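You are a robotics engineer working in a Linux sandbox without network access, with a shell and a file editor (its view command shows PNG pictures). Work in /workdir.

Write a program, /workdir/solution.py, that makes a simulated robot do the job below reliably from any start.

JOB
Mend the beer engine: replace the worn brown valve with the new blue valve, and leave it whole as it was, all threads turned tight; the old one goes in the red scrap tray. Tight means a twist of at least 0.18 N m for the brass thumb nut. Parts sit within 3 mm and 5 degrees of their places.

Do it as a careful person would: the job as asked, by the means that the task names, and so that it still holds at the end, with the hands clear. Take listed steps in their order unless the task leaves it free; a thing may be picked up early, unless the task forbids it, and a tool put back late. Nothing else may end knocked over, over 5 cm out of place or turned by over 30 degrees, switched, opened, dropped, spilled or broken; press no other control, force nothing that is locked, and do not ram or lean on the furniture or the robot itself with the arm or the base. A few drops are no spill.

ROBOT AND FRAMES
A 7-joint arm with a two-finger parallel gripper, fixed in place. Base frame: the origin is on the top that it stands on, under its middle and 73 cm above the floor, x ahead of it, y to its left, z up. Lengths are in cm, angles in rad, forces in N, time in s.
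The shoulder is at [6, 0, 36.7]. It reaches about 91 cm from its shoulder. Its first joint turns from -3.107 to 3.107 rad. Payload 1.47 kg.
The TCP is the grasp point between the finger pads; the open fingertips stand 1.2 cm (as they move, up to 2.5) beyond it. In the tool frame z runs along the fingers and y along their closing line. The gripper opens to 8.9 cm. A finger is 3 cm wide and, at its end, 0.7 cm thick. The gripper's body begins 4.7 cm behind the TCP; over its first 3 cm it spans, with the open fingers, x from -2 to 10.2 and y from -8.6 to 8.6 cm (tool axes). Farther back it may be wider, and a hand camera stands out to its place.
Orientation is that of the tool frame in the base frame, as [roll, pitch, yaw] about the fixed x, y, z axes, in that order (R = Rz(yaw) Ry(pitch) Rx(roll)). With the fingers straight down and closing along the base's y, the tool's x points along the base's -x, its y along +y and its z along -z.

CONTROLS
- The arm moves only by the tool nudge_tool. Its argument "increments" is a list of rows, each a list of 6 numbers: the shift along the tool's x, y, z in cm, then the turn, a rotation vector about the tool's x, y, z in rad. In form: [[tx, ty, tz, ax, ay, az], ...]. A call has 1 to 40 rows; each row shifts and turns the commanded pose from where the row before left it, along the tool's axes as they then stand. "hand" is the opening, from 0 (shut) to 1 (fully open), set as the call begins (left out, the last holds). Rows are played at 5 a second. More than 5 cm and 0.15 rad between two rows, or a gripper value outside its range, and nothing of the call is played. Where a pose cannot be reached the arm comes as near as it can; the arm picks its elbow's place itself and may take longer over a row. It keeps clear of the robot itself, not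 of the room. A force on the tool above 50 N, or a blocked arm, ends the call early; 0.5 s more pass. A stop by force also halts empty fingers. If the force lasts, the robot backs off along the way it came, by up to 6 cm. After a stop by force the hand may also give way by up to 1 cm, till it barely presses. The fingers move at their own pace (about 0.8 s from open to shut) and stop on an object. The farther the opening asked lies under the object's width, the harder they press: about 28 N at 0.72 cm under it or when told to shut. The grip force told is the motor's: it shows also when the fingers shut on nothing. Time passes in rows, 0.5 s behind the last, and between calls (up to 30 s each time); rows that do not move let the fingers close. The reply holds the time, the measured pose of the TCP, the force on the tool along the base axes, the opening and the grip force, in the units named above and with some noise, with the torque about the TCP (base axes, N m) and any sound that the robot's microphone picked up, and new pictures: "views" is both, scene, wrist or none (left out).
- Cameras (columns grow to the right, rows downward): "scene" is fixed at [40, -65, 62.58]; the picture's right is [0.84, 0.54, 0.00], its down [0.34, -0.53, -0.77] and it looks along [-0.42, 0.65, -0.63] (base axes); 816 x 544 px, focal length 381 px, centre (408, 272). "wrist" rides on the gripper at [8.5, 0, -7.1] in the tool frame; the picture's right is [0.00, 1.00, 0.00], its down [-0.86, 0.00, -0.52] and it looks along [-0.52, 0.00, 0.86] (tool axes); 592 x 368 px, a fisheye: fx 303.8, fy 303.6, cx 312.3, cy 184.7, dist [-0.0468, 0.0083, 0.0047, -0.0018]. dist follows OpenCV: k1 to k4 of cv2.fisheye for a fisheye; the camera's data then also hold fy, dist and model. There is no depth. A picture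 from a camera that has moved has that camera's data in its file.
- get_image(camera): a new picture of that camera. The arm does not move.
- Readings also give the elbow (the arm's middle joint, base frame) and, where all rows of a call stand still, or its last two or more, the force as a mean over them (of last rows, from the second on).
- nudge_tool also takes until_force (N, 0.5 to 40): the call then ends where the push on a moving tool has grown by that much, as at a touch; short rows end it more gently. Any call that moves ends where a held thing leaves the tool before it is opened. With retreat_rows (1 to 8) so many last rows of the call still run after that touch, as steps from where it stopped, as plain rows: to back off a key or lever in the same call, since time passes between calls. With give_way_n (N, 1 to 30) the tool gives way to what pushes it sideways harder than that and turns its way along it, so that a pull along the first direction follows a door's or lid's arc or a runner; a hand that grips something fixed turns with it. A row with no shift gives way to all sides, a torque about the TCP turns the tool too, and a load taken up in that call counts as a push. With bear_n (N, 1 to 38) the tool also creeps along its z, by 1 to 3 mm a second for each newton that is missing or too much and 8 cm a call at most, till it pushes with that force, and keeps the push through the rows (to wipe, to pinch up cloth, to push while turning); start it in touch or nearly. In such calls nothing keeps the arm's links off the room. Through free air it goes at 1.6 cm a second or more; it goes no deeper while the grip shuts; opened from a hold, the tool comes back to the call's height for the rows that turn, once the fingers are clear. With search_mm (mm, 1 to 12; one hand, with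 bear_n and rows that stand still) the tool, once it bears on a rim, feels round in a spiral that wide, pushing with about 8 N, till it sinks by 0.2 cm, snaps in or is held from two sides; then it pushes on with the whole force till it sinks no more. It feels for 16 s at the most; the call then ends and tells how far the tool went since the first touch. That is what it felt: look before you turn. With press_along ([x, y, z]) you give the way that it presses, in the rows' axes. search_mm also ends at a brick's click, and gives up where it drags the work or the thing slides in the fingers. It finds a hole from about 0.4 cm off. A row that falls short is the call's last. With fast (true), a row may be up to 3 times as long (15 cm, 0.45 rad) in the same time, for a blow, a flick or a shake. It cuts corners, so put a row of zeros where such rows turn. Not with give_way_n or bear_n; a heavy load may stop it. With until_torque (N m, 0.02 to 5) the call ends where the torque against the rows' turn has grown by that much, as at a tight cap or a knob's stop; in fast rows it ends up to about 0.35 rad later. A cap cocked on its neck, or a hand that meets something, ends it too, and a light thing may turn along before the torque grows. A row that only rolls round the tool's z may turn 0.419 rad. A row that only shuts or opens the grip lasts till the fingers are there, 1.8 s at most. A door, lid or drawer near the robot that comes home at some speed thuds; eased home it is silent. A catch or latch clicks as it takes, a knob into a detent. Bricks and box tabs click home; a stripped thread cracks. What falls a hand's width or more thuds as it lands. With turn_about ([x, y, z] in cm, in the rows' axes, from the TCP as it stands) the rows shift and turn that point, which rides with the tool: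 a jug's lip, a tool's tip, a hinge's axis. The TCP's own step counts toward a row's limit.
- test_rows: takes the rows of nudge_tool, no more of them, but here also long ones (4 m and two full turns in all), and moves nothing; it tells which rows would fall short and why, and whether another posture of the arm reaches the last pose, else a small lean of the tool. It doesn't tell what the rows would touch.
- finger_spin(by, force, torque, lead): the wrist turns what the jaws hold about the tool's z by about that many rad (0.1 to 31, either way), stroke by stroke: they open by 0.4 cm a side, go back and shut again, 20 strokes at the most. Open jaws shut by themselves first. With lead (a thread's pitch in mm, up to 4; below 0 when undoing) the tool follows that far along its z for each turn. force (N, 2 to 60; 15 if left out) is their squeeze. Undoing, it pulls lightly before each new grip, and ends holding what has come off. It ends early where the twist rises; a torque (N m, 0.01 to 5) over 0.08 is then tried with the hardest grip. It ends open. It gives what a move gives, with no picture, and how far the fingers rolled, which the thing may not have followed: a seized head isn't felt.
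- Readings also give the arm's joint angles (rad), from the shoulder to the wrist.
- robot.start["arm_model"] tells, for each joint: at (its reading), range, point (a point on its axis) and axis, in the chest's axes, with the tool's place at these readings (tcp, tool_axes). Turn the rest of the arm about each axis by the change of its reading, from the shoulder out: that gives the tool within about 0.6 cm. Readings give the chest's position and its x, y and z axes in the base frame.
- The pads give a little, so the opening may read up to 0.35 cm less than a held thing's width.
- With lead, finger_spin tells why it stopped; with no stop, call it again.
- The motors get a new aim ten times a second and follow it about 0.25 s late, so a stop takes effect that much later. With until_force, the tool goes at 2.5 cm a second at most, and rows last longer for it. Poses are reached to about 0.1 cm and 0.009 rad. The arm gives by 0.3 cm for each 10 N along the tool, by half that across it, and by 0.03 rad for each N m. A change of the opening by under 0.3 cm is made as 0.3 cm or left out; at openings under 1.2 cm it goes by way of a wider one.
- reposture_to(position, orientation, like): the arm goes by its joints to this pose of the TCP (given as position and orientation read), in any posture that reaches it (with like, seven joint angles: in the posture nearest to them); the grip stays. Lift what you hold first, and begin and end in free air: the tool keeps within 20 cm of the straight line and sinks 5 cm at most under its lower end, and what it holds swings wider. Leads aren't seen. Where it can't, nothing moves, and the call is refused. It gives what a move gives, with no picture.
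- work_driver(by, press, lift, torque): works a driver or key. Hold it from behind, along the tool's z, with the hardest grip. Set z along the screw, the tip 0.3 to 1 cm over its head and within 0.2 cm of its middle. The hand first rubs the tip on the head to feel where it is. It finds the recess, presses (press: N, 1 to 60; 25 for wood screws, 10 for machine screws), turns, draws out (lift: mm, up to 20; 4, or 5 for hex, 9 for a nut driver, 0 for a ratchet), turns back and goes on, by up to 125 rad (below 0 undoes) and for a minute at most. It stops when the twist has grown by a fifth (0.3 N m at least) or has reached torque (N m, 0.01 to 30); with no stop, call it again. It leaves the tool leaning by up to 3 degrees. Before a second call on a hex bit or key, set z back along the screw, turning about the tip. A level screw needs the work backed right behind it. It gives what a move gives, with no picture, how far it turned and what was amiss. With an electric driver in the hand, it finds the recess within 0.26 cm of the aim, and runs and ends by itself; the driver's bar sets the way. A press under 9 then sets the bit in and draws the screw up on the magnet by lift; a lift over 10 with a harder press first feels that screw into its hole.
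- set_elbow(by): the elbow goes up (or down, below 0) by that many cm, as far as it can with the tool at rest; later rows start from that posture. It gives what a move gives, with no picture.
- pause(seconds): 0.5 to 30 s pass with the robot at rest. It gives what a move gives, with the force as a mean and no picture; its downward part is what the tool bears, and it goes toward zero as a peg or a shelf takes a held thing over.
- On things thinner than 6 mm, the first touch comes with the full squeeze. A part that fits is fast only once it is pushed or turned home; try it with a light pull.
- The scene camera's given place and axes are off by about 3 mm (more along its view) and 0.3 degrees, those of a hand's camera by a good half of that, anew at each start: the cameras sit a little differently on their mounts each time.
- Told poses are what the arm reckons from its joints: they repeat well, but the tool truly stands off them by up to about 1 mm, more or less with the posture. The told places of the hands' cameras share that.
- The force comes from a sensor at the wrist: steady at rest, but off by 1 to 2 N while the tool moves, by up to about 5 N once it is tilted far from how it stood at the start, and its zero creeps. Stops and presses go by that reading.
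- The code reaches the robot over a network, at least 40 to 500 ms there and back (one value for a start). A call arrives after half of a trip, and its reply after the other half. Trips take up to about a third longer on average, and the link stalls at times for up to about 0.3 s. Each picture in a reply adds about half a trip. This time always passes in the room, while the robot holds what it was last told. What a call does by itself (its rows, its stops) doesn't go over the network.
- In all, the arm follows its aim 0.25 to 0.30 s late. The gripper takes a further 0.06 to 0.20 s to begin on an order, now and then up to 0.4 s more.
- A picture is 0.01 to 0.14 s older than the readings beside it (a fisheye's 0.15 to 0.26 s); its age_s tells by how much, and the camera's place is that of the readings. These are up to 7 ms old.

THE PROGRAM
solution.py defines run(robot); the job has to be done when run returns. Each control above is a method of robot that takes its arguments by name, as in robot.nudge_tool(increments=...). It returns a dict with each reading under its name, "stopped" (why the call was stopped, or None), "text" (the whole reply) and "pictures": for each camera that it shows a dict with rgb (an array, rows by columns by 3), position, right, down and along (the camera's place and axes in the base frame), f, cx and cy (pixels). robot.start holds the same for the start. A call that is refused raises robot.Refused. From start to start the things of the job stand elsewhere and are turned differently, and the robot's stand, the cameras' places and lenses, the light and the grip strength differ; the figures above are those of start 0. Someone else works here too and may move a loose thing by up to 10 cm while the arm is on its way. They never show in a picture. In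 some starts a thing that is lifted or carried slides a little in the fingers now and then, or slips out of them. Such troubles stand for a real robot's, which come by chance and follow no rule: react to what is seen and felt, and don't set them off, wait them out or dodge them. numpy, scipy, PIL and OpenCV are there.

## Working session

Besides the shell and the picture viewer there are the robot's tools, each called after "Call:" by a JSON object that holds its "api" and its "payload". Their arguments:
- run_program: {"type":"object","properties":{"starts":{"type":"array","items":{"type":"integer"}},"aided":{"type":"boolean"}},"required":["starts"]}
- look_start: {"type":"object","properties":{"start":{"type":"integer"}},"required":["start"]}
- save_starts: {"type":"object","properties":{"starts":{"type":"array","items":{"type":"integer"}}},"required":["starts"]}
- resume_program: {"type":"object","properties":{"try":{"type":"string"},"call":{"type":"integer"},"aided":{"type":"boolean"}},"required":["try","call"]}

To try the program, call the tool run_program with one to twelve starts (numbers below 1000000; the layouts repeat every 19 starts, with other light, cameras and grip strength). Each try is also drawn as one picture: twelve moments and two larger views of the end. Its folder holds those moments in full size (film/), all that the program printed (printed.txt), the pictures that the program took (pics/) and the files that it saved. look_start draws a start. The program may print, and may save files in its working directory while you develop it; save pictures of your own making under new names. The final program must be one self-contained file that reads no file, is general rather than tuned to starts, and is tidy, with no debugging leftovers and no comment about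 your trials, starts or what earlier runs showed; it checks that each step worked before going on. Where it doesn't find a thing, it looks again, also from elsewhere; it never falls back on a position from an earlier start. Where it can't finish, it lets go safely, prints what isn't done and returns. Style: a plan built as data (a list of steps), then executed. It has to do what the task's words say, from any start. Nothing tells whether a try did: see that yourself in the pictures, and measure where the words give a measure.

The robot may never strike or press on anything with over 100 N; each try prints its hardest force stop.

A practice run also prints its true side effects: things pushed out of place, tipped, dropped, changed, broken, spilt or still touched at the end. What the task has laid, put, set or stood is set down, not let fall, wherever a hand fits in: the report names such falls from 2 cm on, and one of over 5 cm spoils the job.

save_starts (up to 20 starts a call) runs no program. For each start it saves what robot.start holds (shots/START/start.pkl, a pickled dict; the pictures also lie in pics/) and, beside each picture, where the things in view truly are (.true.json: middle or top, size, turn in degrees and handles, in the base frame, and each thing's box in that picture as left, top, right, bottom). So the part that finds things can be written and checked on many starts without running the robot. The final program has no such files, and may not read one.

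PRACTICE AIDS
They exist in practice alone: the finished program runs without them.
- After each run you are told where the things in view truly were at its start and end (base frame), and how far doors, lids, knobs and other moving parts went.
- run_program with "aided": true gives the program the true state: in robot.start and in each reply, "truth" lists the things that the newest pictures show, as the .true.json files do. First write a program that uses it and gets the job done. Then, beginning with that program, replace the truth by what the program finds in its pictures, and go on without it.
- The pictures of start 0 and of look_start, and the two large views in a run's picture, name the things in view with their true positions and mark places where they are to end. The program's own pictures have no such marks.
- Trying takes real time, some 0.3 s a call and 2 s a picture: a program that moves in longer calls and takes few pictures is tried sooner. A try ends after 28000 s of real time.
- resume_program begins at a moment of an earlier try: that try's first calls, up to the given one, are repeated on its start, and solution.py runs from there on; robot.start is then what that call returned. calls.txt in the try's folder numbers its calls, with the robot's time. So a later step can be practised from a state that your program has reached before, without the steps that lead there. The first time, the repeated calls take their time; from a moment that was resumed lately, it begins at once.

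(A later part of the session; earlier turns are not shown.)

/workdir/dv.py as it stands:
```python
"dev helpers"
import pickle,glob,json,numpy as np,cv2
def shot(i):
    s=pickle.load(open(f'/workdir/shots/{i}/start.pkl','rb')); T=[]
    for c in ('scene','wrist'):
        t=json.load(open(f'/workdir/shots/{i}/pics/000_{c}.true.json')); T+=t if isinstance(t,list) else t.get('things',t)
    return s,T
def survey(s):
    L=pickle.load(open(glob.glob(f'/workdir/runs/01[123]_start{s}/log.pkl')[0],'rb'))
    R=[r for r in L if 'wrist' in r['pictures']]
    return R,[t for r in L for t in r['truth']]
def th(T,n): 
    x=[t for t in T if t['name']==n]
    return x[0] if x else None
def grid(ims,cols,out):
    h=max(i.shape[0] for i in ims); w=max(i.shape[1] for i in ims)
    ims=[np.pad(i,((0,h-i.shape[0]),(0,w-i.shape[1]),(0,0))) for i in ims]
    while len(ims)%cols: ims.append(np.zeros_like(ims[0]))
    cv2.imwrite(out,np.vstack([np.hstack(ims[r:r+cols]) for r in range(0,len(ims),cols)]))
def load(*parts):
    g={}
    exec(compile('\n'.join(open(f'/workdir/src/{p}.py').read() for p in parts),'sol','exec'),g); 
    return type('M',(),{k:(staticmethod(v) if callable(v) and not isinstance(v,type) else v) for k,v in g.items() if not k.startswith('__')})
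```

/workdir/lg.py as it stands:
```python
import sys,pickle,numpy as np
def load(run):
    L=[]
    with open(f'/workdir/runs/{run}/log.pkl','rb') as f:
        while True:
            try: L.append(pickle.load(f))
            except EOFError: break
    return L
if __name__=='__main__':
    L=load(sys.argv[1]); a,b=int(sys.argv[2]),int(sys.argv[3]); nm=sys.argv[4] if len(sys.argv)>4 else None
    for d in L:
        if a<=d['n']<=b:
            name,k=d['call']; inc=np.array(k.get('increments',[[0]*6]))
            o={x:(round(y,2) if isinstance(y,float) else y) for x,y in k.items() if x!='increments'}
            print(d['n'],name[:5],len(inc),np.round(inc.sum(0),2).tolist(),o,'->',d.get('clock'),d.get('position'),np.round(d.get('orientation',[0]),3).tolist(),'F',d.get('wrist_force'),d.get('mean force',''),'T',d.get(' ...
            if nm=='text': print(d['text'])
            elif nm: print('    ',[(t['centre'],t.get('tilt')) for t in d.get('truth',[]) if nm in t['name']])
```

View /workdir/tmp/a.png

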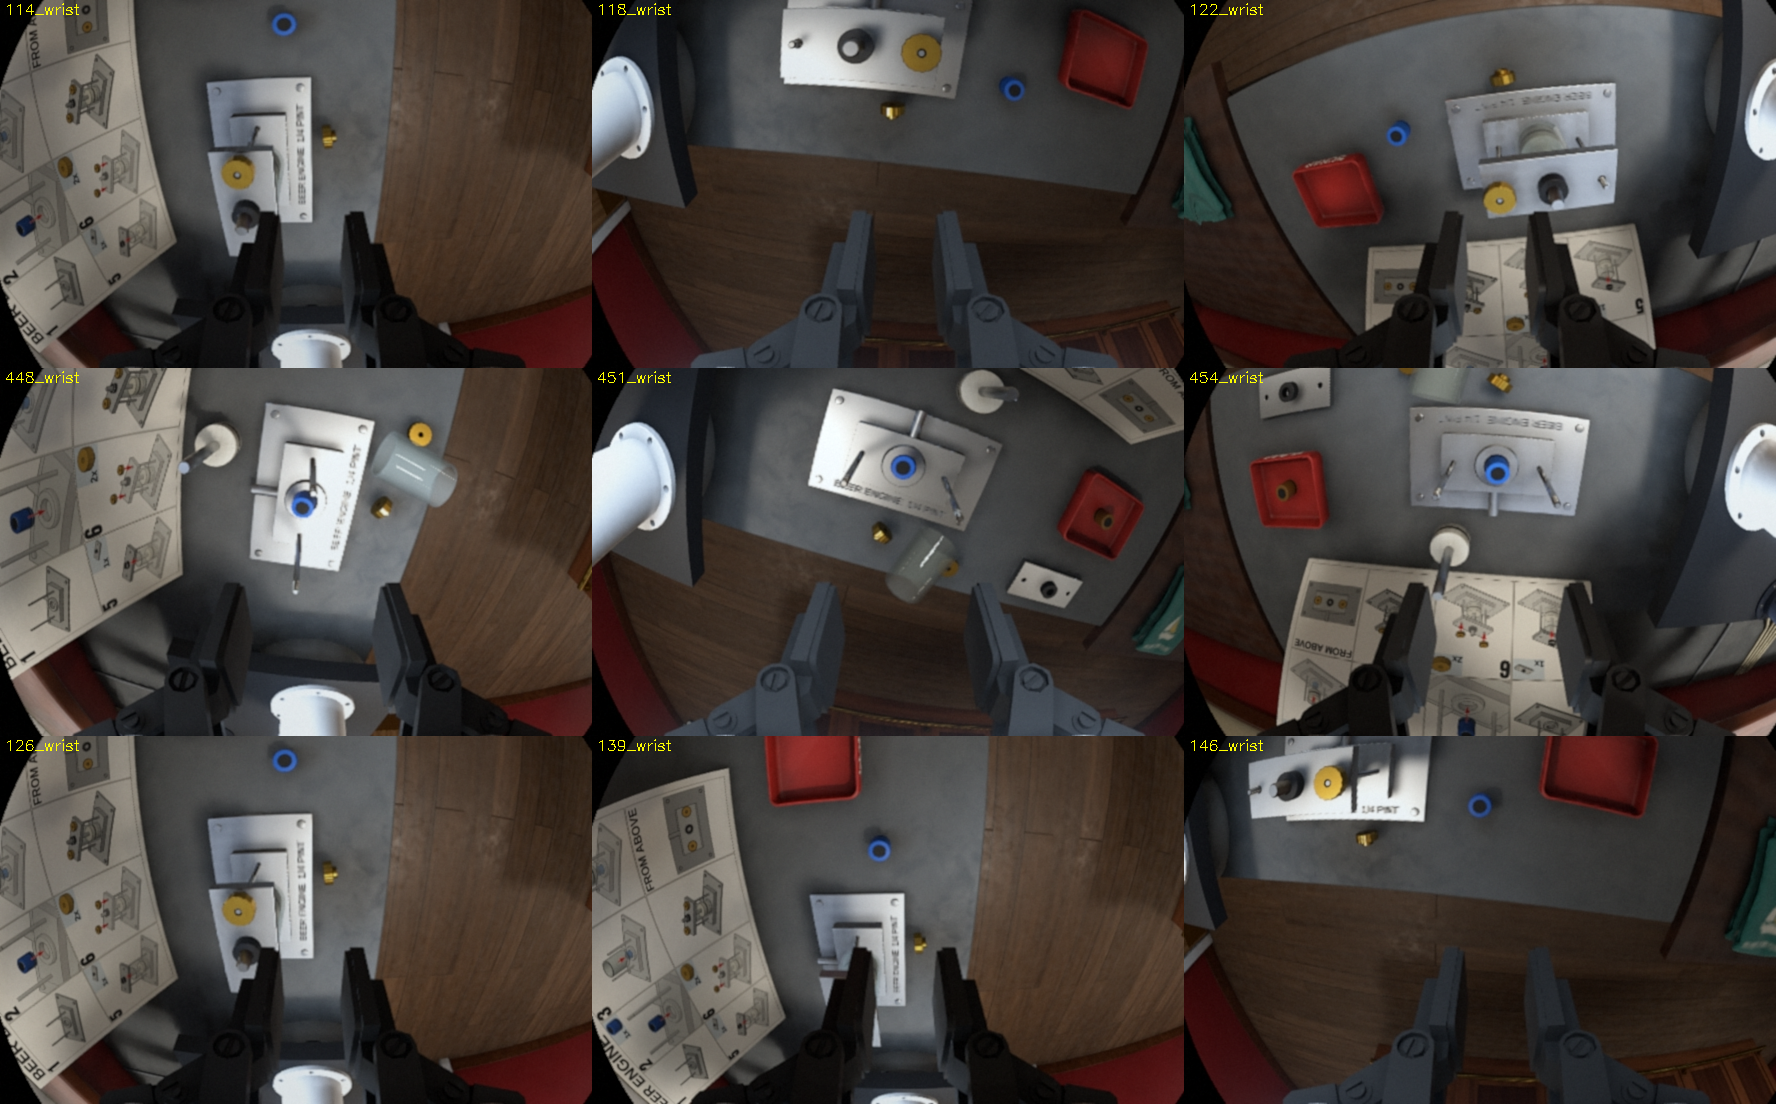

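```bash
cd /workdir && python3 - <<'E'
import cv2,numpy as np
from dv import grid
P='runs/027_start4/pics/'
def crop(f,x,y,h=22): 
    im=cv2.imread(f)[y-h:y+h,x-h:x+h]; return cv2.resize(im,(330,330),interpolation=cv2.INTER_CUBIC)
ims=[crop(P+'114_wrist.png',329,137),crop(P+'118_wrist.png',300,111),crop(P+'122_wrist.png',320,77),crop(P+'448_wrist.png',382,141),crop(P+'451_wrist.png',290,165),
 crop(P+'122_wrist.png',214,133),crop(P+'451_wrist.png',512,148),crop(P+'454_wrist.png',103,121),crop(P+'448_wrist.png',22,152),crop(P+'114_wrist.png',27,224)]
grid(ims,5,'tmp/a.png')
import lg
L=lg.load('027_start4')
for n in (98,407):
    for t in L[n-1]['truth']: print({k:v for k,v in t.items() if k not in ('box',)})
E
```

```text
{'name': 'blue valve', 'centre': [51.0, 2.4, 1.2], 'size': [2.4, 2.4, 2.4], 'yaw': -24.0, 'tilt': 0, 'foot_top_z': [0.0, 2.4]}
{'name': 'clear barrel', 'centre': [35.0, 5.7, 6.2], 'size': [5.6, 5.6, 8.0], 'yaw': 0.0, 'tilt': 0, 'foot_top_z': [2.2, 10.2]}
{'name': 'piston', 'centre': [35.0, 5.7, 8.7], 'size': [4.7, 4.7, 11.5], 'yaw': 0.0, 'tilt': 0, 'foot_top_z': [2.9, 14.4]}
{'name': 'top plate', 'centre': [35.0, 5.7, 11.4], 'size': [12.0, 5.6, 2.4], 'yaw': 0.0, 'tilt': 0, 'foot_top_z': [10.2, 12.6]}
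{'name': 'brass thumb nut', 'centre': [38.1, -2.3, 1.4], 'size': [2.8, 2.8, 1.5], 'yaw': -174.0, 'tilt': 90, 'foot_top_z': [-0.3, 3.1]}
{'name': 'brass thumb nut', 'centre': [39.6, 5.7, 12.1], 'size': [2.8, 2.8, 1.5], 'yaw': 0.0, 'tilt': 0, 'foot_top_z': [11.4, 12.9]}
{'name': 'scrap tray', 'top': [63.0, 9.2, 0.4], 'size': [11.4, 9.4], 'yaw': 0.0}
{'name': 'leaflet', 'centre': [41.8, 30.6, 13.3], 'size': [42.0, 19.3, 26.5], 'yaw': -1.0, 'tilt': 0, 'foot_top_z': [0.0, 26.5]}
{'name': 'red scrap tray', 'centre': [63.0, 9.2, 1.4], 'size': [12.0, 10.0, 2.8], 'yaw': 0.0, 'tilt': 0, 'foot_top_z': [0.0, 2.8]}
{'name': 'blue valve', 'centre': [34.9, 5.8, 3.4], 'size': [2.4, 2.4, 2.4], 'yaw': 1.0, 'tilt': 9, 'foot_top_z': [1.9, 4.8]}
{'name': 'clear barrel', 'centre': [40.9, -5.3, 2.8], 'size': [5.6, 5.6, 8.0], 'yaw': -14.0, 'tilt': 90, 'foot_top_z': [-1.1, 6.8]}
{'name': 'piston', 'centre': [40.0, 16.3, 5.8], 'size': [4.7, 4.7, 11.5], 'yaw': 1.0, 'tilt': 0, 'foot_top_z': [0.0, 11.5]}
{'name': 'top plate', 'centre': [60.9, -4.1, 1.2], 'size': [12.0, 5.6, 2.4], 'yaw': 0.0, 'tilt': 0, 'foot_top_z': [0.0, 2.4]}
{'name': 'brass thumb nut', 'centre': [35.2, -3.4, 1.4], 'size': [2.8, 2.8, 1.5], 'yaw': 148.0, 'tilt': 90, 'foot_top_z': [0.0, 2.8]}
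{'name': 'brass thumb nut', 'centre': [44.9, -5.5, 0.8], 'size': [2.8, 2.8, 1.5], 'yaw': 70.0, 'tilt': 0, 'foot_top_z': [0.0, 1.5]}
{'name': 'worn brown valve', 'centre': [63.1, 9.1, 1.6], 'size': [2.4, 2.4, 2.4], 'yaw': -11.0, 'tilt': 0, 'foot_top_z': [0.4, 2.8]}
{'name': 'scrap tray', 'top': [63.0, 9.2, 0.4], 'size': [11.4, 9.4], 'yaw': 0.0}
{'name': 'leaflet', 'centre': [41.8, 30.6, 13.3], 'size': [42.0, 19.3, 26.5], 'yaw': -1.0, 'tilt': 0, 'foot_top_z': [0.0, 26.5]}
{'name': 'red scrap tray', 'centre': [63.0, 9.2, 1.4], 'size': [12.0, 10.0, 2.8], 'yaw': 0.0, 'tilt': 0, 'foot_top_z': [0.0, 2.8]}
```

View /workdir/tmp/a.png

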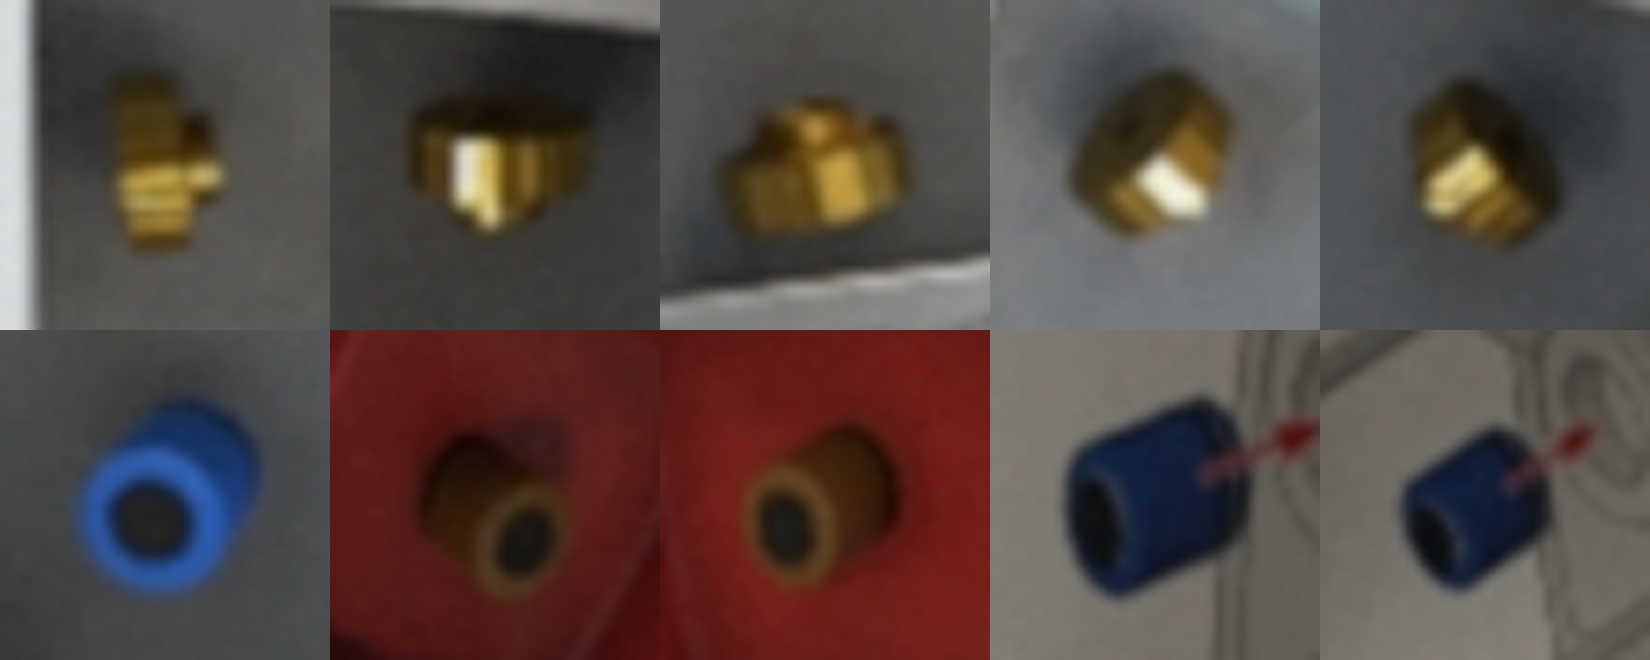

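```bash
cd /workdir && cat src/ORDER && wc -l src/*.py && cat src/head.py src/parts.py src/view.py
```

```text
parts view fit bench arm job
  195 src/arm.py
  131 src/bench.py
   56 src/dev.py
  170 src/fit.py
   70 src/head.py
  827 src/job.py
   53 src/parts.py
  109 src/view.py
 1611 total
"""Mend the beer engine: take it apart, change the valve, and build it up again.

Lengths are in cm, angles in rad, forces in N. Places are in the robot's base frame, whose z = 0 is
the bench top. The engine's own frame has its origin under the barrel and x along the tie rods.
"""
from contextlib import suppress
from dataclasses import dataclass, replace
from functools import cache

import cv2
import numpy as np
from scipy import ndimage
from scipy.optimize import least_squares
from scipy.spatial import KDTree
from scipy.spatial.transform import Rotation

UP = np.array([0.0, 0.0, 1.0])

ROD_X = 4.6                     # the tie rods stand this far from the engine's middle
ROD_TOP = 12.8
NUT_TOP = 12.9
NUT_RESTS = 12.0                # height of the foot of a nut that lies loose on its thread
PITCH = 0.1                     # of the tie rods' thread
LEAFLET_WIDTH = 42.0
LEAFLET_LEAN = 0.44             # it leans back by at least this much
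SHOULDER = np.array([6.0, 0.0, 0.0])
STAND = (-13.5, 14.0, -13.2, 21.6, 10.0)    # the robot's own stand: from x, to x, from y, to y, top
MAST = np.array([-10.0, 17.0, 0.0])         # on the stand


class Trouble(Exception):
    """A step that cannot be finished."""


def wrap(angle):
    return (angle + np.pi) % (2 * np.pi) - np.pi


def heading(angle):
    """Level unit vector(s) at this angle from the x axis."""
    return np.stack([np.cos(angle), np.sin(angle), np.zeros_like(angle, dtype=float)], -1)


def bearing(vector):
    return float(np.arctan2(vector[1], vector[0]))


def turn(vector):
    return Rotation.from_rotvec(vector).as_matrix()


def unit(vectors):
    return vectors / np.maximum(np.linalg.norm(vectors, axis=-1, keepdims=True), 1e-9)


def at_height(place, z):
    return np.array([place[0], place[1], z], float)


def apart(a, b):
    """Level distance between two places."""
    return float(np.hypot(a[0] - b[0], a[1] - b[1]))


def lattice(centre, half, step, z=0.0):
    """A level square grid of points, indexed [x, y]."""
    ticks = np.arange(-round(half / step), round(half / step) + 1) * step
    x, y = np.meshgrid(centre[0] + ticks, centre[1] + ticks, indexing="ij")
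    return np.stack([x, y, np.full_like(x, z)], -1)


# ---------------------------------------------------------------- the parts

@dataclass(frozen=True)
class Kind:
    """What a part is like. Heights count from its foot."""
    height: float
    radius: float               # of its footprint
    width: float = 0.0          # between the jaws
    grip: float = 0.0           # height of the TCP when it is held
    opening: float = 0.0        # of the jaws on the way to it
    squeeze: float = 0.0        # opening asked for in holding it
    home: float = 0.0           # height of its foot in the engine
    free: float = 0.0           # height of its foot once it is clear of its seat
    body: tuple = ()            # the cylinders that it is made of: (radius, from z, to z)
    slab: tuple = ()            # a block that it is made of: (half length, half width, top)
    rings: tuple = ()           # round edges that show when it stands: (x, radius, z)
    skirts: tuple = ()          # those that show on the near side only: (radius, z)
    flanks: tuple = ()          # the cylinders' sides that show: (radius, from z, to z)
    paint: tuple = ()           # a coloured band on top: (colour, radius, z)

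    @property
    def bulk(self):
        return self.slab[0] if self.slab else self.radius


NUT = Kind(height=1.5, radius=1.4, width=2.77, grip=2.68, opening=3.8, squeeze=2.45, home=11.4, free=13.3,
           body=((1.38, 0, 1.5),), rings=((0, 1.36, 1.5), (0, 0.33, 1.5)), paint=("brass", 0.85, 1.5))
PLATE = Kind(height=2.4, radius=2.8, width=5.6, grip=2.4, opening=7.0, squeeze=5.0, home=10.2, free=15.1,
             body=((1.27, 1.2, 2.4),), slab=(6.0, 2.8, 1.2), skirts=((1.27, 1.2),),
             rings=((0, 1.27, 2.4), (0, 0.67, 2.4), (ROD_X, 0.38, 1.2), (-ROD_X, 0.38, 1.2)))
PISTON = Kind(height=11.5, radius=2.35, width=1.2, grip=10.0, opening=3.2, squeeze=0.0, home=2.9, free=10.9,
              body=((2.35, 0, 2.6), (0.6, 2.6, 11.5)), rings=((0, 0.55, 11.5), (0, 2.35, 2.6)),
              flanks=((0.6, 4.0, 11.2),))
BARREL = Kind(height=8.0, radius=2.8, width=5.6, grip=6.8, opening=7.2, squeeze=5.0, home=2.2, free=3.7,
              body=((2.8, 0, 8.0),), rings=((0, 2.8, 8.0), (0, 2.4, 8.0)), flanks=((2.8, 1.0, 7.5),))
NEW_VALVE = Kind(height=2.4, radius=1.2, width=2.36, grip=3.5, opening=3.6, squeeze=0.0, home=2.0, free=3.6,
                 body=((1.19, 0, 2.4),), rings=((0, 1.19, 2.4), (0, 0.74, 2.4)), flanks=((1.19, 0.9, 2.3),),
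                 paint=("blue", 0.96, 2.4))
OLD_VALVE = replace(NEW_VALVE, paint=("brown", 0.96, 2.4))
VALVES = (OLD_VALVE, NEW_VALVE)
TRAY = Kind(height=2.8, radius=5.0, slab=(6.0, 5.0, 2.8), paint=("red", 3.0, 1.5))
TRAY_FLOOR = 0.4


@dataclass(eq=False)
class Thing:
    """A loose thing. `pose` is None while it is in the hand or lost; `last` is where it was before that."""
    name: str
    kind: Kind
    pose: np.ndarray = None
    last: np.ndarray = None


# ---------------------------------------------------------------- pictures

def sample(image, pixels):
    """Bilinear values of an image at pixel places; zero outside it."""
    flat = pixels.reshape(-1, 2).astype(np.float32)
    count = len(flat)
    flat = np.pad(flat, ((0, -count % 1024), (0, 0))).reshape(-1, 1024, 2)
    values = cv2.remap(image, flat, None, cv2.INTER_LINEAR)
    return values.reshape(-1, *image.shape[2:])[:count].reshape(pixels.shape[:-1] + image.shape[2:])


def blur(image, sigma):
    return cv2.GaussianBlur(image, (0, 0), sigma)


def tint(rgb, colour):
    """How strongly pixels show a colour, from 0 to 1, whatever their brightness."""
    r, g, b = np.moveaxis(rgb, -1, 0)
    top = np.maximum(np.maximum(r, g), b) + 0.04
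    if colour == "brass":
        value = (np.minimum(r, g) - b - 0.7 * np.maximum(0.72 * r - g, 0) - 2 * np.maximum(g - 1.05 * r, 0)) / top * 2.2
    elif colour == "brown":
        value = (r - b) / top * 2.0
    elif colour == "blue":
        value = ((b - r) / top - 0.2) * 3.0 * (b > g)
    else:
        value = ((r - g) / top - 0.3) * 4.0 * (g - b < 0.35 * (r - b))
    return np.clip(value, 0, 1).astype(np.float32)


class View:
    """A picture and its camera. `mount` is the camera's shift and turn off its told place, in its own axes."""

    def __init__(self, picture, mount=None):
        self.picture = picture
        self.rgb = picture["rgb"].astype(np.float32) / 255
        self.remount(np.zeros(6) if mount is None else mount)
        self._edges = None

    def remount(self, mount):
        told = np.array([self.picture[name] for name in ("right", "down", "along")], float)
        self.eye = np.array(self.picture["position"], float) + mount[:3] @ told
        self.axes = turn(mount[3:]).T @ told

    def project(self, points):
        lens = self.picture
        x, y, z = np.moveaxis((points - self.eye) @ self.axes.T, -1, 0)
        if "dist" in lens:
            off = np.maximum(np.hypot(x, y), 1e-9)
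            angle = np.minimum(np.arctan2(off, z), 1.4)
            scale = angle * np.polyval([*lens["dist"][::-1], 1.0], angle * angle) / off
        else:
            scale = 1 / np.maximum(z, 1e-3)
        return np.stack([lens["cx"] + lens["f"] * x * scale,
                         lens["cy"] + lens.get("fy", lens["f"]) * y * scale], -1)

    def inside(self, pixels, border=3):
        rows, columns = self.rgb.shape[:2]
        u, v = pixels[..., 0], pixels[..., 1]
        within = (u > border) & (u < columns - 1 - border) & (v > border) & (v < rows - 1 - border)
        if "dist" in self.picture:
            within &= np.hypot(u - self.picture["cx"], v - self.picture["cy"]) < 0.95 * self.picture["f"]
        return within

    def colours(self, points):
        return sample(self.rgb, self.project(points))

    def scale(self, point):
        """Pixels per cm at a point."""
        return self.picture["f"] / np.linalg.norm(point - self.eye)

    @property
    def edges(self):
        """For each pixel the edge's direction, as a doubled angle, with a length that levels off at 1."""
        if self._edges is None:
            soft = blur(np.sqrt(self.rgb + 0.01), 1.0)
            gx, gy = (cv2.Sobel(soft, cv2.CV_32F, dx, 1 - dx) / 8 for dx in (1, 0))
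            xx, yy, xy = (gx * gx).mean(-1), (gy * gy).mean(-1), (gx * gy).mean(-1)
            floor = max(0.006 ** 2, 4 * float(np.median(xx + yy)))
            self._edges = np.stack([xx - yy, 2 * xy], -1) / (xx + yy + floor)[..., None]
        return self._edges


def engine_guesses(views, centre, half, count=3):
    """Likely places of the engine, best first, as (place, yaw): two brass spots with the dark gland between."""
    step = 0.33
    points = lattice(centre, half, step, NUT_TOP - 0.5)
    best, turns = np.zeros(points.shape[:2]), np.zeros(points.shape[:2])
    for view in views:
        pixels = view.project(points)
        rgb = sample(blur(view.rgb, 0.7), pixels)
        brass = tint(rgb, "brass")
        spots = np.sqrt(np.clip(blur(brass, 0.6 / step) - blur(brass, 2.0 / step), 0, 1)) * view.inside(pixels)
        light = np.log(rgb.mean(-1) + 0.03)
        dark = np.clip(blur(light, 2.0 / step) - blur(light, 0.7 / step), 0, 0.3)
        for yaw in np.arange(0, np.pi, np.pi / 36):
            arm = heading(yaw)[:2] * ROD_X / step
            ends = [ndimage.shift(spots, side * arm, order=1) for side in (1, -1)]
            score = np.minimum(*ends) * (0.15 + dark) * np.clip(1 - 1.5 * spots, 0, 1)
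            turns[score > best] = yaw
            best = np.maximum(best, score)
    guesses = []
    for _ in range(count):
        cell = np.unravel_index(np.argmax(best), best.shape)
        guesses.append((at_height(points[cell], 0), turns[cell]))
        best[np.linalg.norm(points - points[cell], axis=-1) < 6] = 0
    return guesses
```

```bash
cd /workdir && cat src/fit.py src/bench.py
```

```text
# ---------------------------------------------------------------- finding parts by their outlines
# A pose is [x, y, z of the foot, yaw, lean about x, lean about y].

def pose_at(place, z, yaw=0.0):
    return np.array([place[0], place[1], z, yaw, 0.0, 0.0])


def axes_of(pose):
    return turn([pose[4], pose[5], 0]) @ turn([0, 0, pose[3]])


def pose_of(place, axes):
    lean = unit(np.cross(UP, axes[:, 2])) * np.arccos(np.clip(axes[2, 2], -1, 1))
    return np.array([*place, bearing((turn(-lean) @ axes)[:, 0]), *lean[:2]])


def stands(pose):
    return np.hypot(*pose[4:]) < 0.25


def placed(points, pose):
    return points @ axes_of(pose).T + pose[:3]


def outline(kind, pose, eye):
    """Points on the part's visible edges and the edges' directions, in the part's own axes."""
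    eye = (eye - pose[:3]) @ axes_of(pose)
    facing, points, along = bearing(eye), [], []

    def arc(x, radius, z, angles):
        points.append(radius * heading(angles) + [x, 0, z])
        along.append(heading(angles + np.pi / 2))

    def line(start, end, count):
        points.append(np.linspace(start, end, count))
        along.append(np.tile(unit(np.subtract(end, start)), (count, 1)))

    def half_seen(radius):
        return np.arccos(min(radius / max(np.hypot(*eye[:2]), 1e-6), 1))

    for x, radius, z in kind.rings:
        arc(x, radius, z, np.linspace(0, 2 * np.pi, 24 if radius < 0.7 else 48, endpoint=False))
    for radius, z in kind.skirts:
        arc(0, radius, z, facing + np.linspace(-1, 1, 20) * half_seen(radius))
    for radius, low, high in kind.flanks:
        for side in (1, -1):
            foot = radius * heading(facing + side * half_seen(radius))
            line(foot + low * UP, foot + high * UP, int(3 * (high - low)) + 2)
    if kind.slab:
        x, y, z = kind.slab
        for side in (1, -1):
            line([0.3 - x, side * y, z], [x - 0.3, side * y, z], 30)
            line([side * x, 0.3 - y, z], [side * x, y - 0.3, z], 16)
    return np.concatenate(points), np.concatenate(along)


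def edge_normals(view, points, along):
    pixels = view.project(points)
    run = unit(view.project(points + 0.02 * along) - pixels)
    return pixels, np.stack([-run[..., 1], run[..., 0]], -1)


def likeness(view, kind, pose, shifts=np.zeros((1, 3))):
    """For each shift of the pose, how much of the part's outline and colour the picture shows there: 0 to 1."""
    points, along = outline(kind, pose, view.eye)
    pixels, normals = edge_normals(view, placed(points, pose) + shifts[:, None], along @ axes_of(pose).T)
    edges = sample(view.edges, pixels)
    nx, ny = normals[..., 0], normals[..., 1]
    agree = (edges[..., 0] * (nx * nx - ny * ny) + edges[..., 1] * 2 * nx * ny) * view.inside(pixels)
    score = np.maximum(agree, -0.3).mean(1)
    if kind.paint:
        colour, radius, z = kind.paint
        band = placed(radius * heading(np.arange(12) * np.pi / 6) + z * UP, pose)
        rgb = view.colours(band + shifts[:, None])
        shown = tint(rgb, colour)
        if colour == "brass":
            shown = np.maximum(shown, 0.5 * (rgb[..., :2].min(-1) > 0.93))
        score *= np.clip(0.3 + 1.4 * shown.mean(1), 0, 1)
    return score


def refine(view, kind, pose, slack):
    """Fits the outline to the picture's edges. `slack` is how far each of the pose's numbers may be off."""
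    start, pose, slack = pose, pose.copy(), np.asarray(slack, float)
    free = np.flatnonzero(slack)
    soft = blur(view.rgb, 0.6)
    for reach in (4.0, 3.0, 2.0, 1.5, 1.5):
        points, along = outline(kind, pose, view.eye)
        pixels, normals = edge_normals(view, placed(points, pose), along @ axes_of(pose).T)
        offsets = np.arange(-reach - 1, reach + 1.01, 0.25)
        profile = sample(soft, pixels[:, None] + offsets[:, None] * normals[:, None])
        slope = np.linalg.norm(ndimage.gaussian_filter1d(profile, 2.0, axis=1, order=1, mode="nearest"), axis=-1)
        middle = slope[:, 1:-1]
        crest = (middle >= slope[:, :-2]) & (middle > slope[:, 2:]) & (np.abs(offsets[1:-1]) <= reach)
        merit = crest * middle * np.exp(-0.5 * (offsets[1:-1] / reach) ** 2)
        rows, k = np.arange(len(points)), merit.argmax(1) + 1
        before, peak, after = slope[rows, k - 1], slope[rows, k], slope[rows, k + 1]
        found = offsets[k] + 0.125 * (before - after) / np.minimum(before - 2 * peak + after, -1e-9)
        seen = (merit.max(1) > 0) & view.inside(pixels)
        found = np.where(seen, found, 0)
        strength = seen * peak ** 2 / (peak ** 2 + 0.004 ** 2)
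        effect = np.stack([((view.project(placed(points, pose + 1e-3 * np.eye(6)[i])) - pixels) * normals).sum(1) * 1e3
                           for i in free], 1)
        prior, step = np.diag(slack[free] ** -2.0), np.zeros(len(free))
        for _ in range(6):
            weight = strength / (1 + ((found - effect @ step) / (0.4 * reach)) ** 2) ** 2
            step = np.linalg.solve(effect.T @ (effect * weight[:, None]) + prior,
                                   effect.T @ (weight * found) + prior @ (start - pose)[free])
        pose[free] += step
    return pose


def locate(view, kind, pose, half):
    """The best place of a standing part within `half` of a pose, and its likeness."""
    step = 1.5 / view.scale(pose[:3] + kind.height * UP)
    shifts = lattice([0, 0], half, step).reshape(-1, 3)
    scores = np.concatenate([likeness(view, kind, pose, some) for some in np.array_split(shifts, len(shifts) // 4000 + 1)])
    pose = pose + np.r_[shifts[scores.argmax()], 0, 0, 0]
    pose = refine(view, kind, pose, [0.5, 0.5, 0, 0.2 if kind.slab else 0, 0, 0])
    return pose, float(likeness(view, kind, pose)[0])


def locate_turned(view, kind, pose, half):
    """Like `locate`, for a part that may also have been turned."""
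    if not kind.slab:
        return locate(view, kind, pose, half)
    if kind.rings:
        pose = locate(view, replace(kind, slab=(), rings=kind.rings[:2]), pose, half)[0]
        half = 0.3
    turned = [pose + [0, 0, 0, yaw, 0, 0] for yaw in np.arange(-np.pi / 2, np.pi / 2, np.pi / 36)]
    shifts = lattice([0, 0], half, max(half / 8, 0.15)).reshape(-1, 3)
    return locate(view, kind, max(turned, key=lambda each: likeness(view, kind, each, shifts).max()), half)


def sightings(view, kind, centre, half):
    """Where the picture shows a standing thing of a coloured kind: (pose, likeness) for each patch of its colour."""
    colour, _, z = kind.paint
    step = kind.radius / 5
    points = lattice(centre, half, step, z)
    shown = blur(tint(view.colours(points), colour), 3.0)
    peaks = np.argwhere((shown == ndimage.maximum_filter(shown, 11)) & (shown > 0.2))
    peaks = sorted(map(tuple, peaks), key=lambda cell: -shown[cell])[:6]
    return [locate_turned(view, kind, pose_at(points[cell], 0), max(kind.radius * 0.7, 2.0)) for cell in peaks]


def calibrate(close, far, nuts):
    """From views of the two nuts on the engine: the camera's mount and the nuts' places."""
    marks = []
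    for view, noise in [(view, 0.3) for view in close] + [(view, 0.8) for view in far]:
        for which, nut in enumerate(nuts):
            pose, score = locate(view, NUT, pose_at(nut, NUT.home), 0.9)
            if score > 0.35:
                marks.append((view, noise, which, view.project(at_height(pose, NUT_TOP))))
    if len(marks) < 8:
        raise Trouble("the nuts cannot be made out from enough sides")

    def misses(x):
        for view in close + far:
            view.remount(x[:6])
        pixels = [(view.project(at_height(x[6 + 2 * which:], x[10])) - pixel) / noise for view, noise, which, pixel in marks]
        return np.r_[np.ravel(pixels), x[:3] / 0.3, x[3:6] / 0.005, (x[10] - NUT_TOP) / 0.03,
                     (apart(x[6:8], x[8:10]) - 2 * ROD_X) / 0.01]

    guess = np.r_[np.zeros(6), nuts[0][:2], nuts[1][:2], NUT_TOP]
    fit = least_squares(misses, guess, x_scale=[1, 1, 1, 0.02, 0.02, 0.02, 1, 1, 1, 1, 1], loss="soft_l1").x
    note('calib', len(marks), np.sqrt(np.mean(misses(fit) ** 2)), fit[10])  #D
    misses(fit)
    return fit[:6], (fit[6:8], fit[8:10])


# ---------------------------------------------------------------- the bench

def box_points(x0, x1, y0, y1, z, step=0.8):
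    """Points over a level rectangle."""
    x, y = np.meshgrid(*(np.linspace(a, b, int((b - a) / step) + 2) for a, b in ((x0, x1), (y0, y1))))
    return np.stack([x.ravel(), y.ravel(), np.full(x.size, z)], 1)


def disc_points(radius, z):
    rim = radius * heading(np.linspace(0, 2 * np.pi, int(radius * 8) + 4, endpoint=False))
    return np.concatenate([rim, rim / 2]) + z * UP


@cache
def shape(kind):
    """Points all over a thing, in its own axes."""
    points = [disc_points(radius, z) for radius, low, high in kind.body
              for z in np.linspace(low, high, int((high - low) / 2) + 2)]
    if kind is TRAY:
        x, y, z = kind.slab
        top = box_points(-x, x, -y, y, z, 0.4)
        points.append(top[(np.abs(top[:, 0]) > x - 0.5) | (np.abs(top[:, 1]) > y - 0.5)])
    elif kind.slab:
        x, y, z = kind.slab
        points += [box_points(-x, x, -y, y, z), box_points(-x, x, -y, y, 0, 6.0)]
    return np.concatenate(points)


class Bench:
    """The engine's fixed frame, the leaflet and the bare bench round them, from a set of views."""
    CELL = 0.33
    HALF = 45.0

    def __init__(self, frame, views):
        self.frame = frame
        self.cells = lattice([0, 0], self.HALF, self.CELL)
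        points = placed(self.cells, frame)
        logs = [np.log(blur(view.colours(points), 1.2) + 0.02) for view in views]
        open_views = [self._in_sight(view, points) for view in views]
        self.leaflet = self._find_leaflet(logs, open_views)
        bare = self._find_bare(logs, open_views, points)
        top = bare | self.behind_leaflet(self.cells) | (np.abs(self.cells[..., :2]) < [12.5, 8.5]).all(-1)
        self.room, self.inland = (ndimage.distance_transform_edt(np.pad(area, 1))[1:-1, 1:-1] * self.CELL
                                  for area in (bare, ndimage.binary_fill_holes(ndimage.binary_closing(top, iterations=4))))
        self.fixtures = np.concatenate([placed(self._engine_points(), frame), placed(self._leaflet_points(), frame),
                                        box_points(*STAND, 1.2), disc_points(4.0, 30.0) + MAST])

    def _in_sight(self, view, points):
        """Which cells a view shows that neither the engine nor the fingers hide."""
        hidden = np.zeros(view.rgb.shape[:2], np.uint8)
        hidden[int(view.picture["cy"] + 0.12 * view.picture["f"]):] = 1
        for x, y, z in ((10.3, 6.3, 0.5), (6.5, 3.3, NUT_TOP), (1.0, 1.0, 14.7)):
            block = np.concatenate([box_points(-x, x, -y, y, level, 2.0) for level in (0, z)])
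            hull = cv2.convexHull(view.project(placed(block, self.frame)).round().astype(np.int32))
            cv2.fillConvexPoly(hidden, hull, 1)
        pixels = view.project(points)
        return view.inside(pixels, 8) & (sample(hidden, pixels) == 0)

    def _find_leaflet(self, logs, open_views):
        """The leaflet's foot, where the bench gives way to something pale: (side, middle x, y at x = 0, slope)."""
        steps, counts = 0, 0
        for log, seen in zip(logs, open_views):
            both = np.roll(seen, 3, 1) & np.roll(seen, -3, 1)
            steps = steps + both * np.clip(np.roll(log[..., 2], -3, 1) - np.roll(log[..., 2], 3, 1), -0.5, 0.5)
            counts = counts + both
        steps, x = steps / np.maximum(counts, 1), self.cells[:, 0, 0]
        best, leaflet = 0.08, None
        for side in (1, -1):
            for slope in np.arange(-0.3, 0.301, 0.02):
                for y in np.arange(7.0, 22.0, self.CELL):
                    columns = np.round((side * y + slope * x - x[0]) / self.CELL).astype(int)
                    along = ndimage.uniform_filter1d(side * steps[np.arange(len(x)), columns],
                                                     int(LEAFLET_WIDTH / self.CELL), mode="constant")
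                    if along.max() > best:
                        best, leaflet = along.max(), (side, x[along.argmax()], side * y, slope)
        return leaflet

    def behind_leaflet(self, local):
        """Whether places in the engine's frame lie beyond the line of the leaflet's foot."""
        if self.leaflet is None:
            return np.zeros(local.shape[:-1], bool)
        side, _, y, slope = self.leaflet
        return side * (local[..., 1] - y - slope * local[..., 0]) > -0.5

    def _find_bare(self, logs, open_views, points):
        """Cells that some view shows as plain and of the bench's own colour."""
        beyond = np.maximum(np.abs(self.cells[..., 0]) - 10, np.abs(self.cells[..., 1]) - 6)
        near, bare = (beyond > 0.7) & (beyond < 5) & ~self.behind_leaflet(self.cells), False
        hues = [log - log.mean(-1, keepdims=True) for log in logs]
        own = np.median(np.concatenate([hue[near & seen] for hue, seen in zip(hues, open_views)]), 0)
        for log, hue, seen in zip(logs, hues, open_views):
            rough = np.hypot(*np.gradient(log.mean(-1), self.CELL))
            bare = bare | (seen & (np.linalg.norm(hue - own, axis=-1) < 0.17) & (rough < 0.25))
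        on_stand = (points[..., 0] < STAND[1] + 2) & (points[..., 1] > STAND[2] - 2) & (points[..., 1] < STAND[3] + 2)
        bare &= (beyond > 0.3) & ~self.behind_leaflet(self.cells) & ~on_stand
        patches, _ = ndimage.label(ndimage.binary_opening(bare, iterations=2))
        return np.isin(patches, np.unique(patches[near])) & (patches > 0)

    @staticmethod
    def _engine_points():
        return np.concatenate([box_points(-10, 10, -6, 6, 0.6), box_points(-6, 6, -3.1, 3.1, 2.2),
                               box_points(-0.5, 0.5, -6.3, 6.3, 1.9), disc_points(2.3, 2.9),
                               *(disc_points(0.3, ROD_TOP) + [side * ROD_X, 0, 0] for side in (1, -1))])

    def _leaflet_points(self):
        if self.leaflet is None:
            return np.zeros((0, 3))
        side, middle, y, slope = self.leaflet
        x, back, _ = box_points(middle - LEAFLET_WIDTH / 2 - 4, middle + LEAFLET_WIDTH / 2 + 4, 0, 13, 0).T
        return np.stack([x, y + slope * x + side * back, back / np.tan(LEAFLET_LEAN) + 0.3], 1)

    def local(self, points):
        return (points - at_height(self.frame, 0)) @ axes_of(self.frame)

    def mark(self, place):
        """Notes that something stands at a place that was taken to be free."""
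        self.fixtures = np.concatenate([self.fixtures, disc_points(1.0, 3.0) + at_height(place, 0)])

    def _read(self, chart, points):
        cells = (self.local(points)[..., :2] - self.cells[0, 0, :2]) / self.CELL
        return ndimage.map_coordinates(chart, np.moveaxis(cells, -1, 0), order=1)

    def room_at(self, points):
        """How far the bare bench goes on round these places."""
        return self._read(self.room, points)

    def edge_from(self, points):
        """How far these places are from where a thing might fall off the bench."""
        return self._read(self.inland, points)
```

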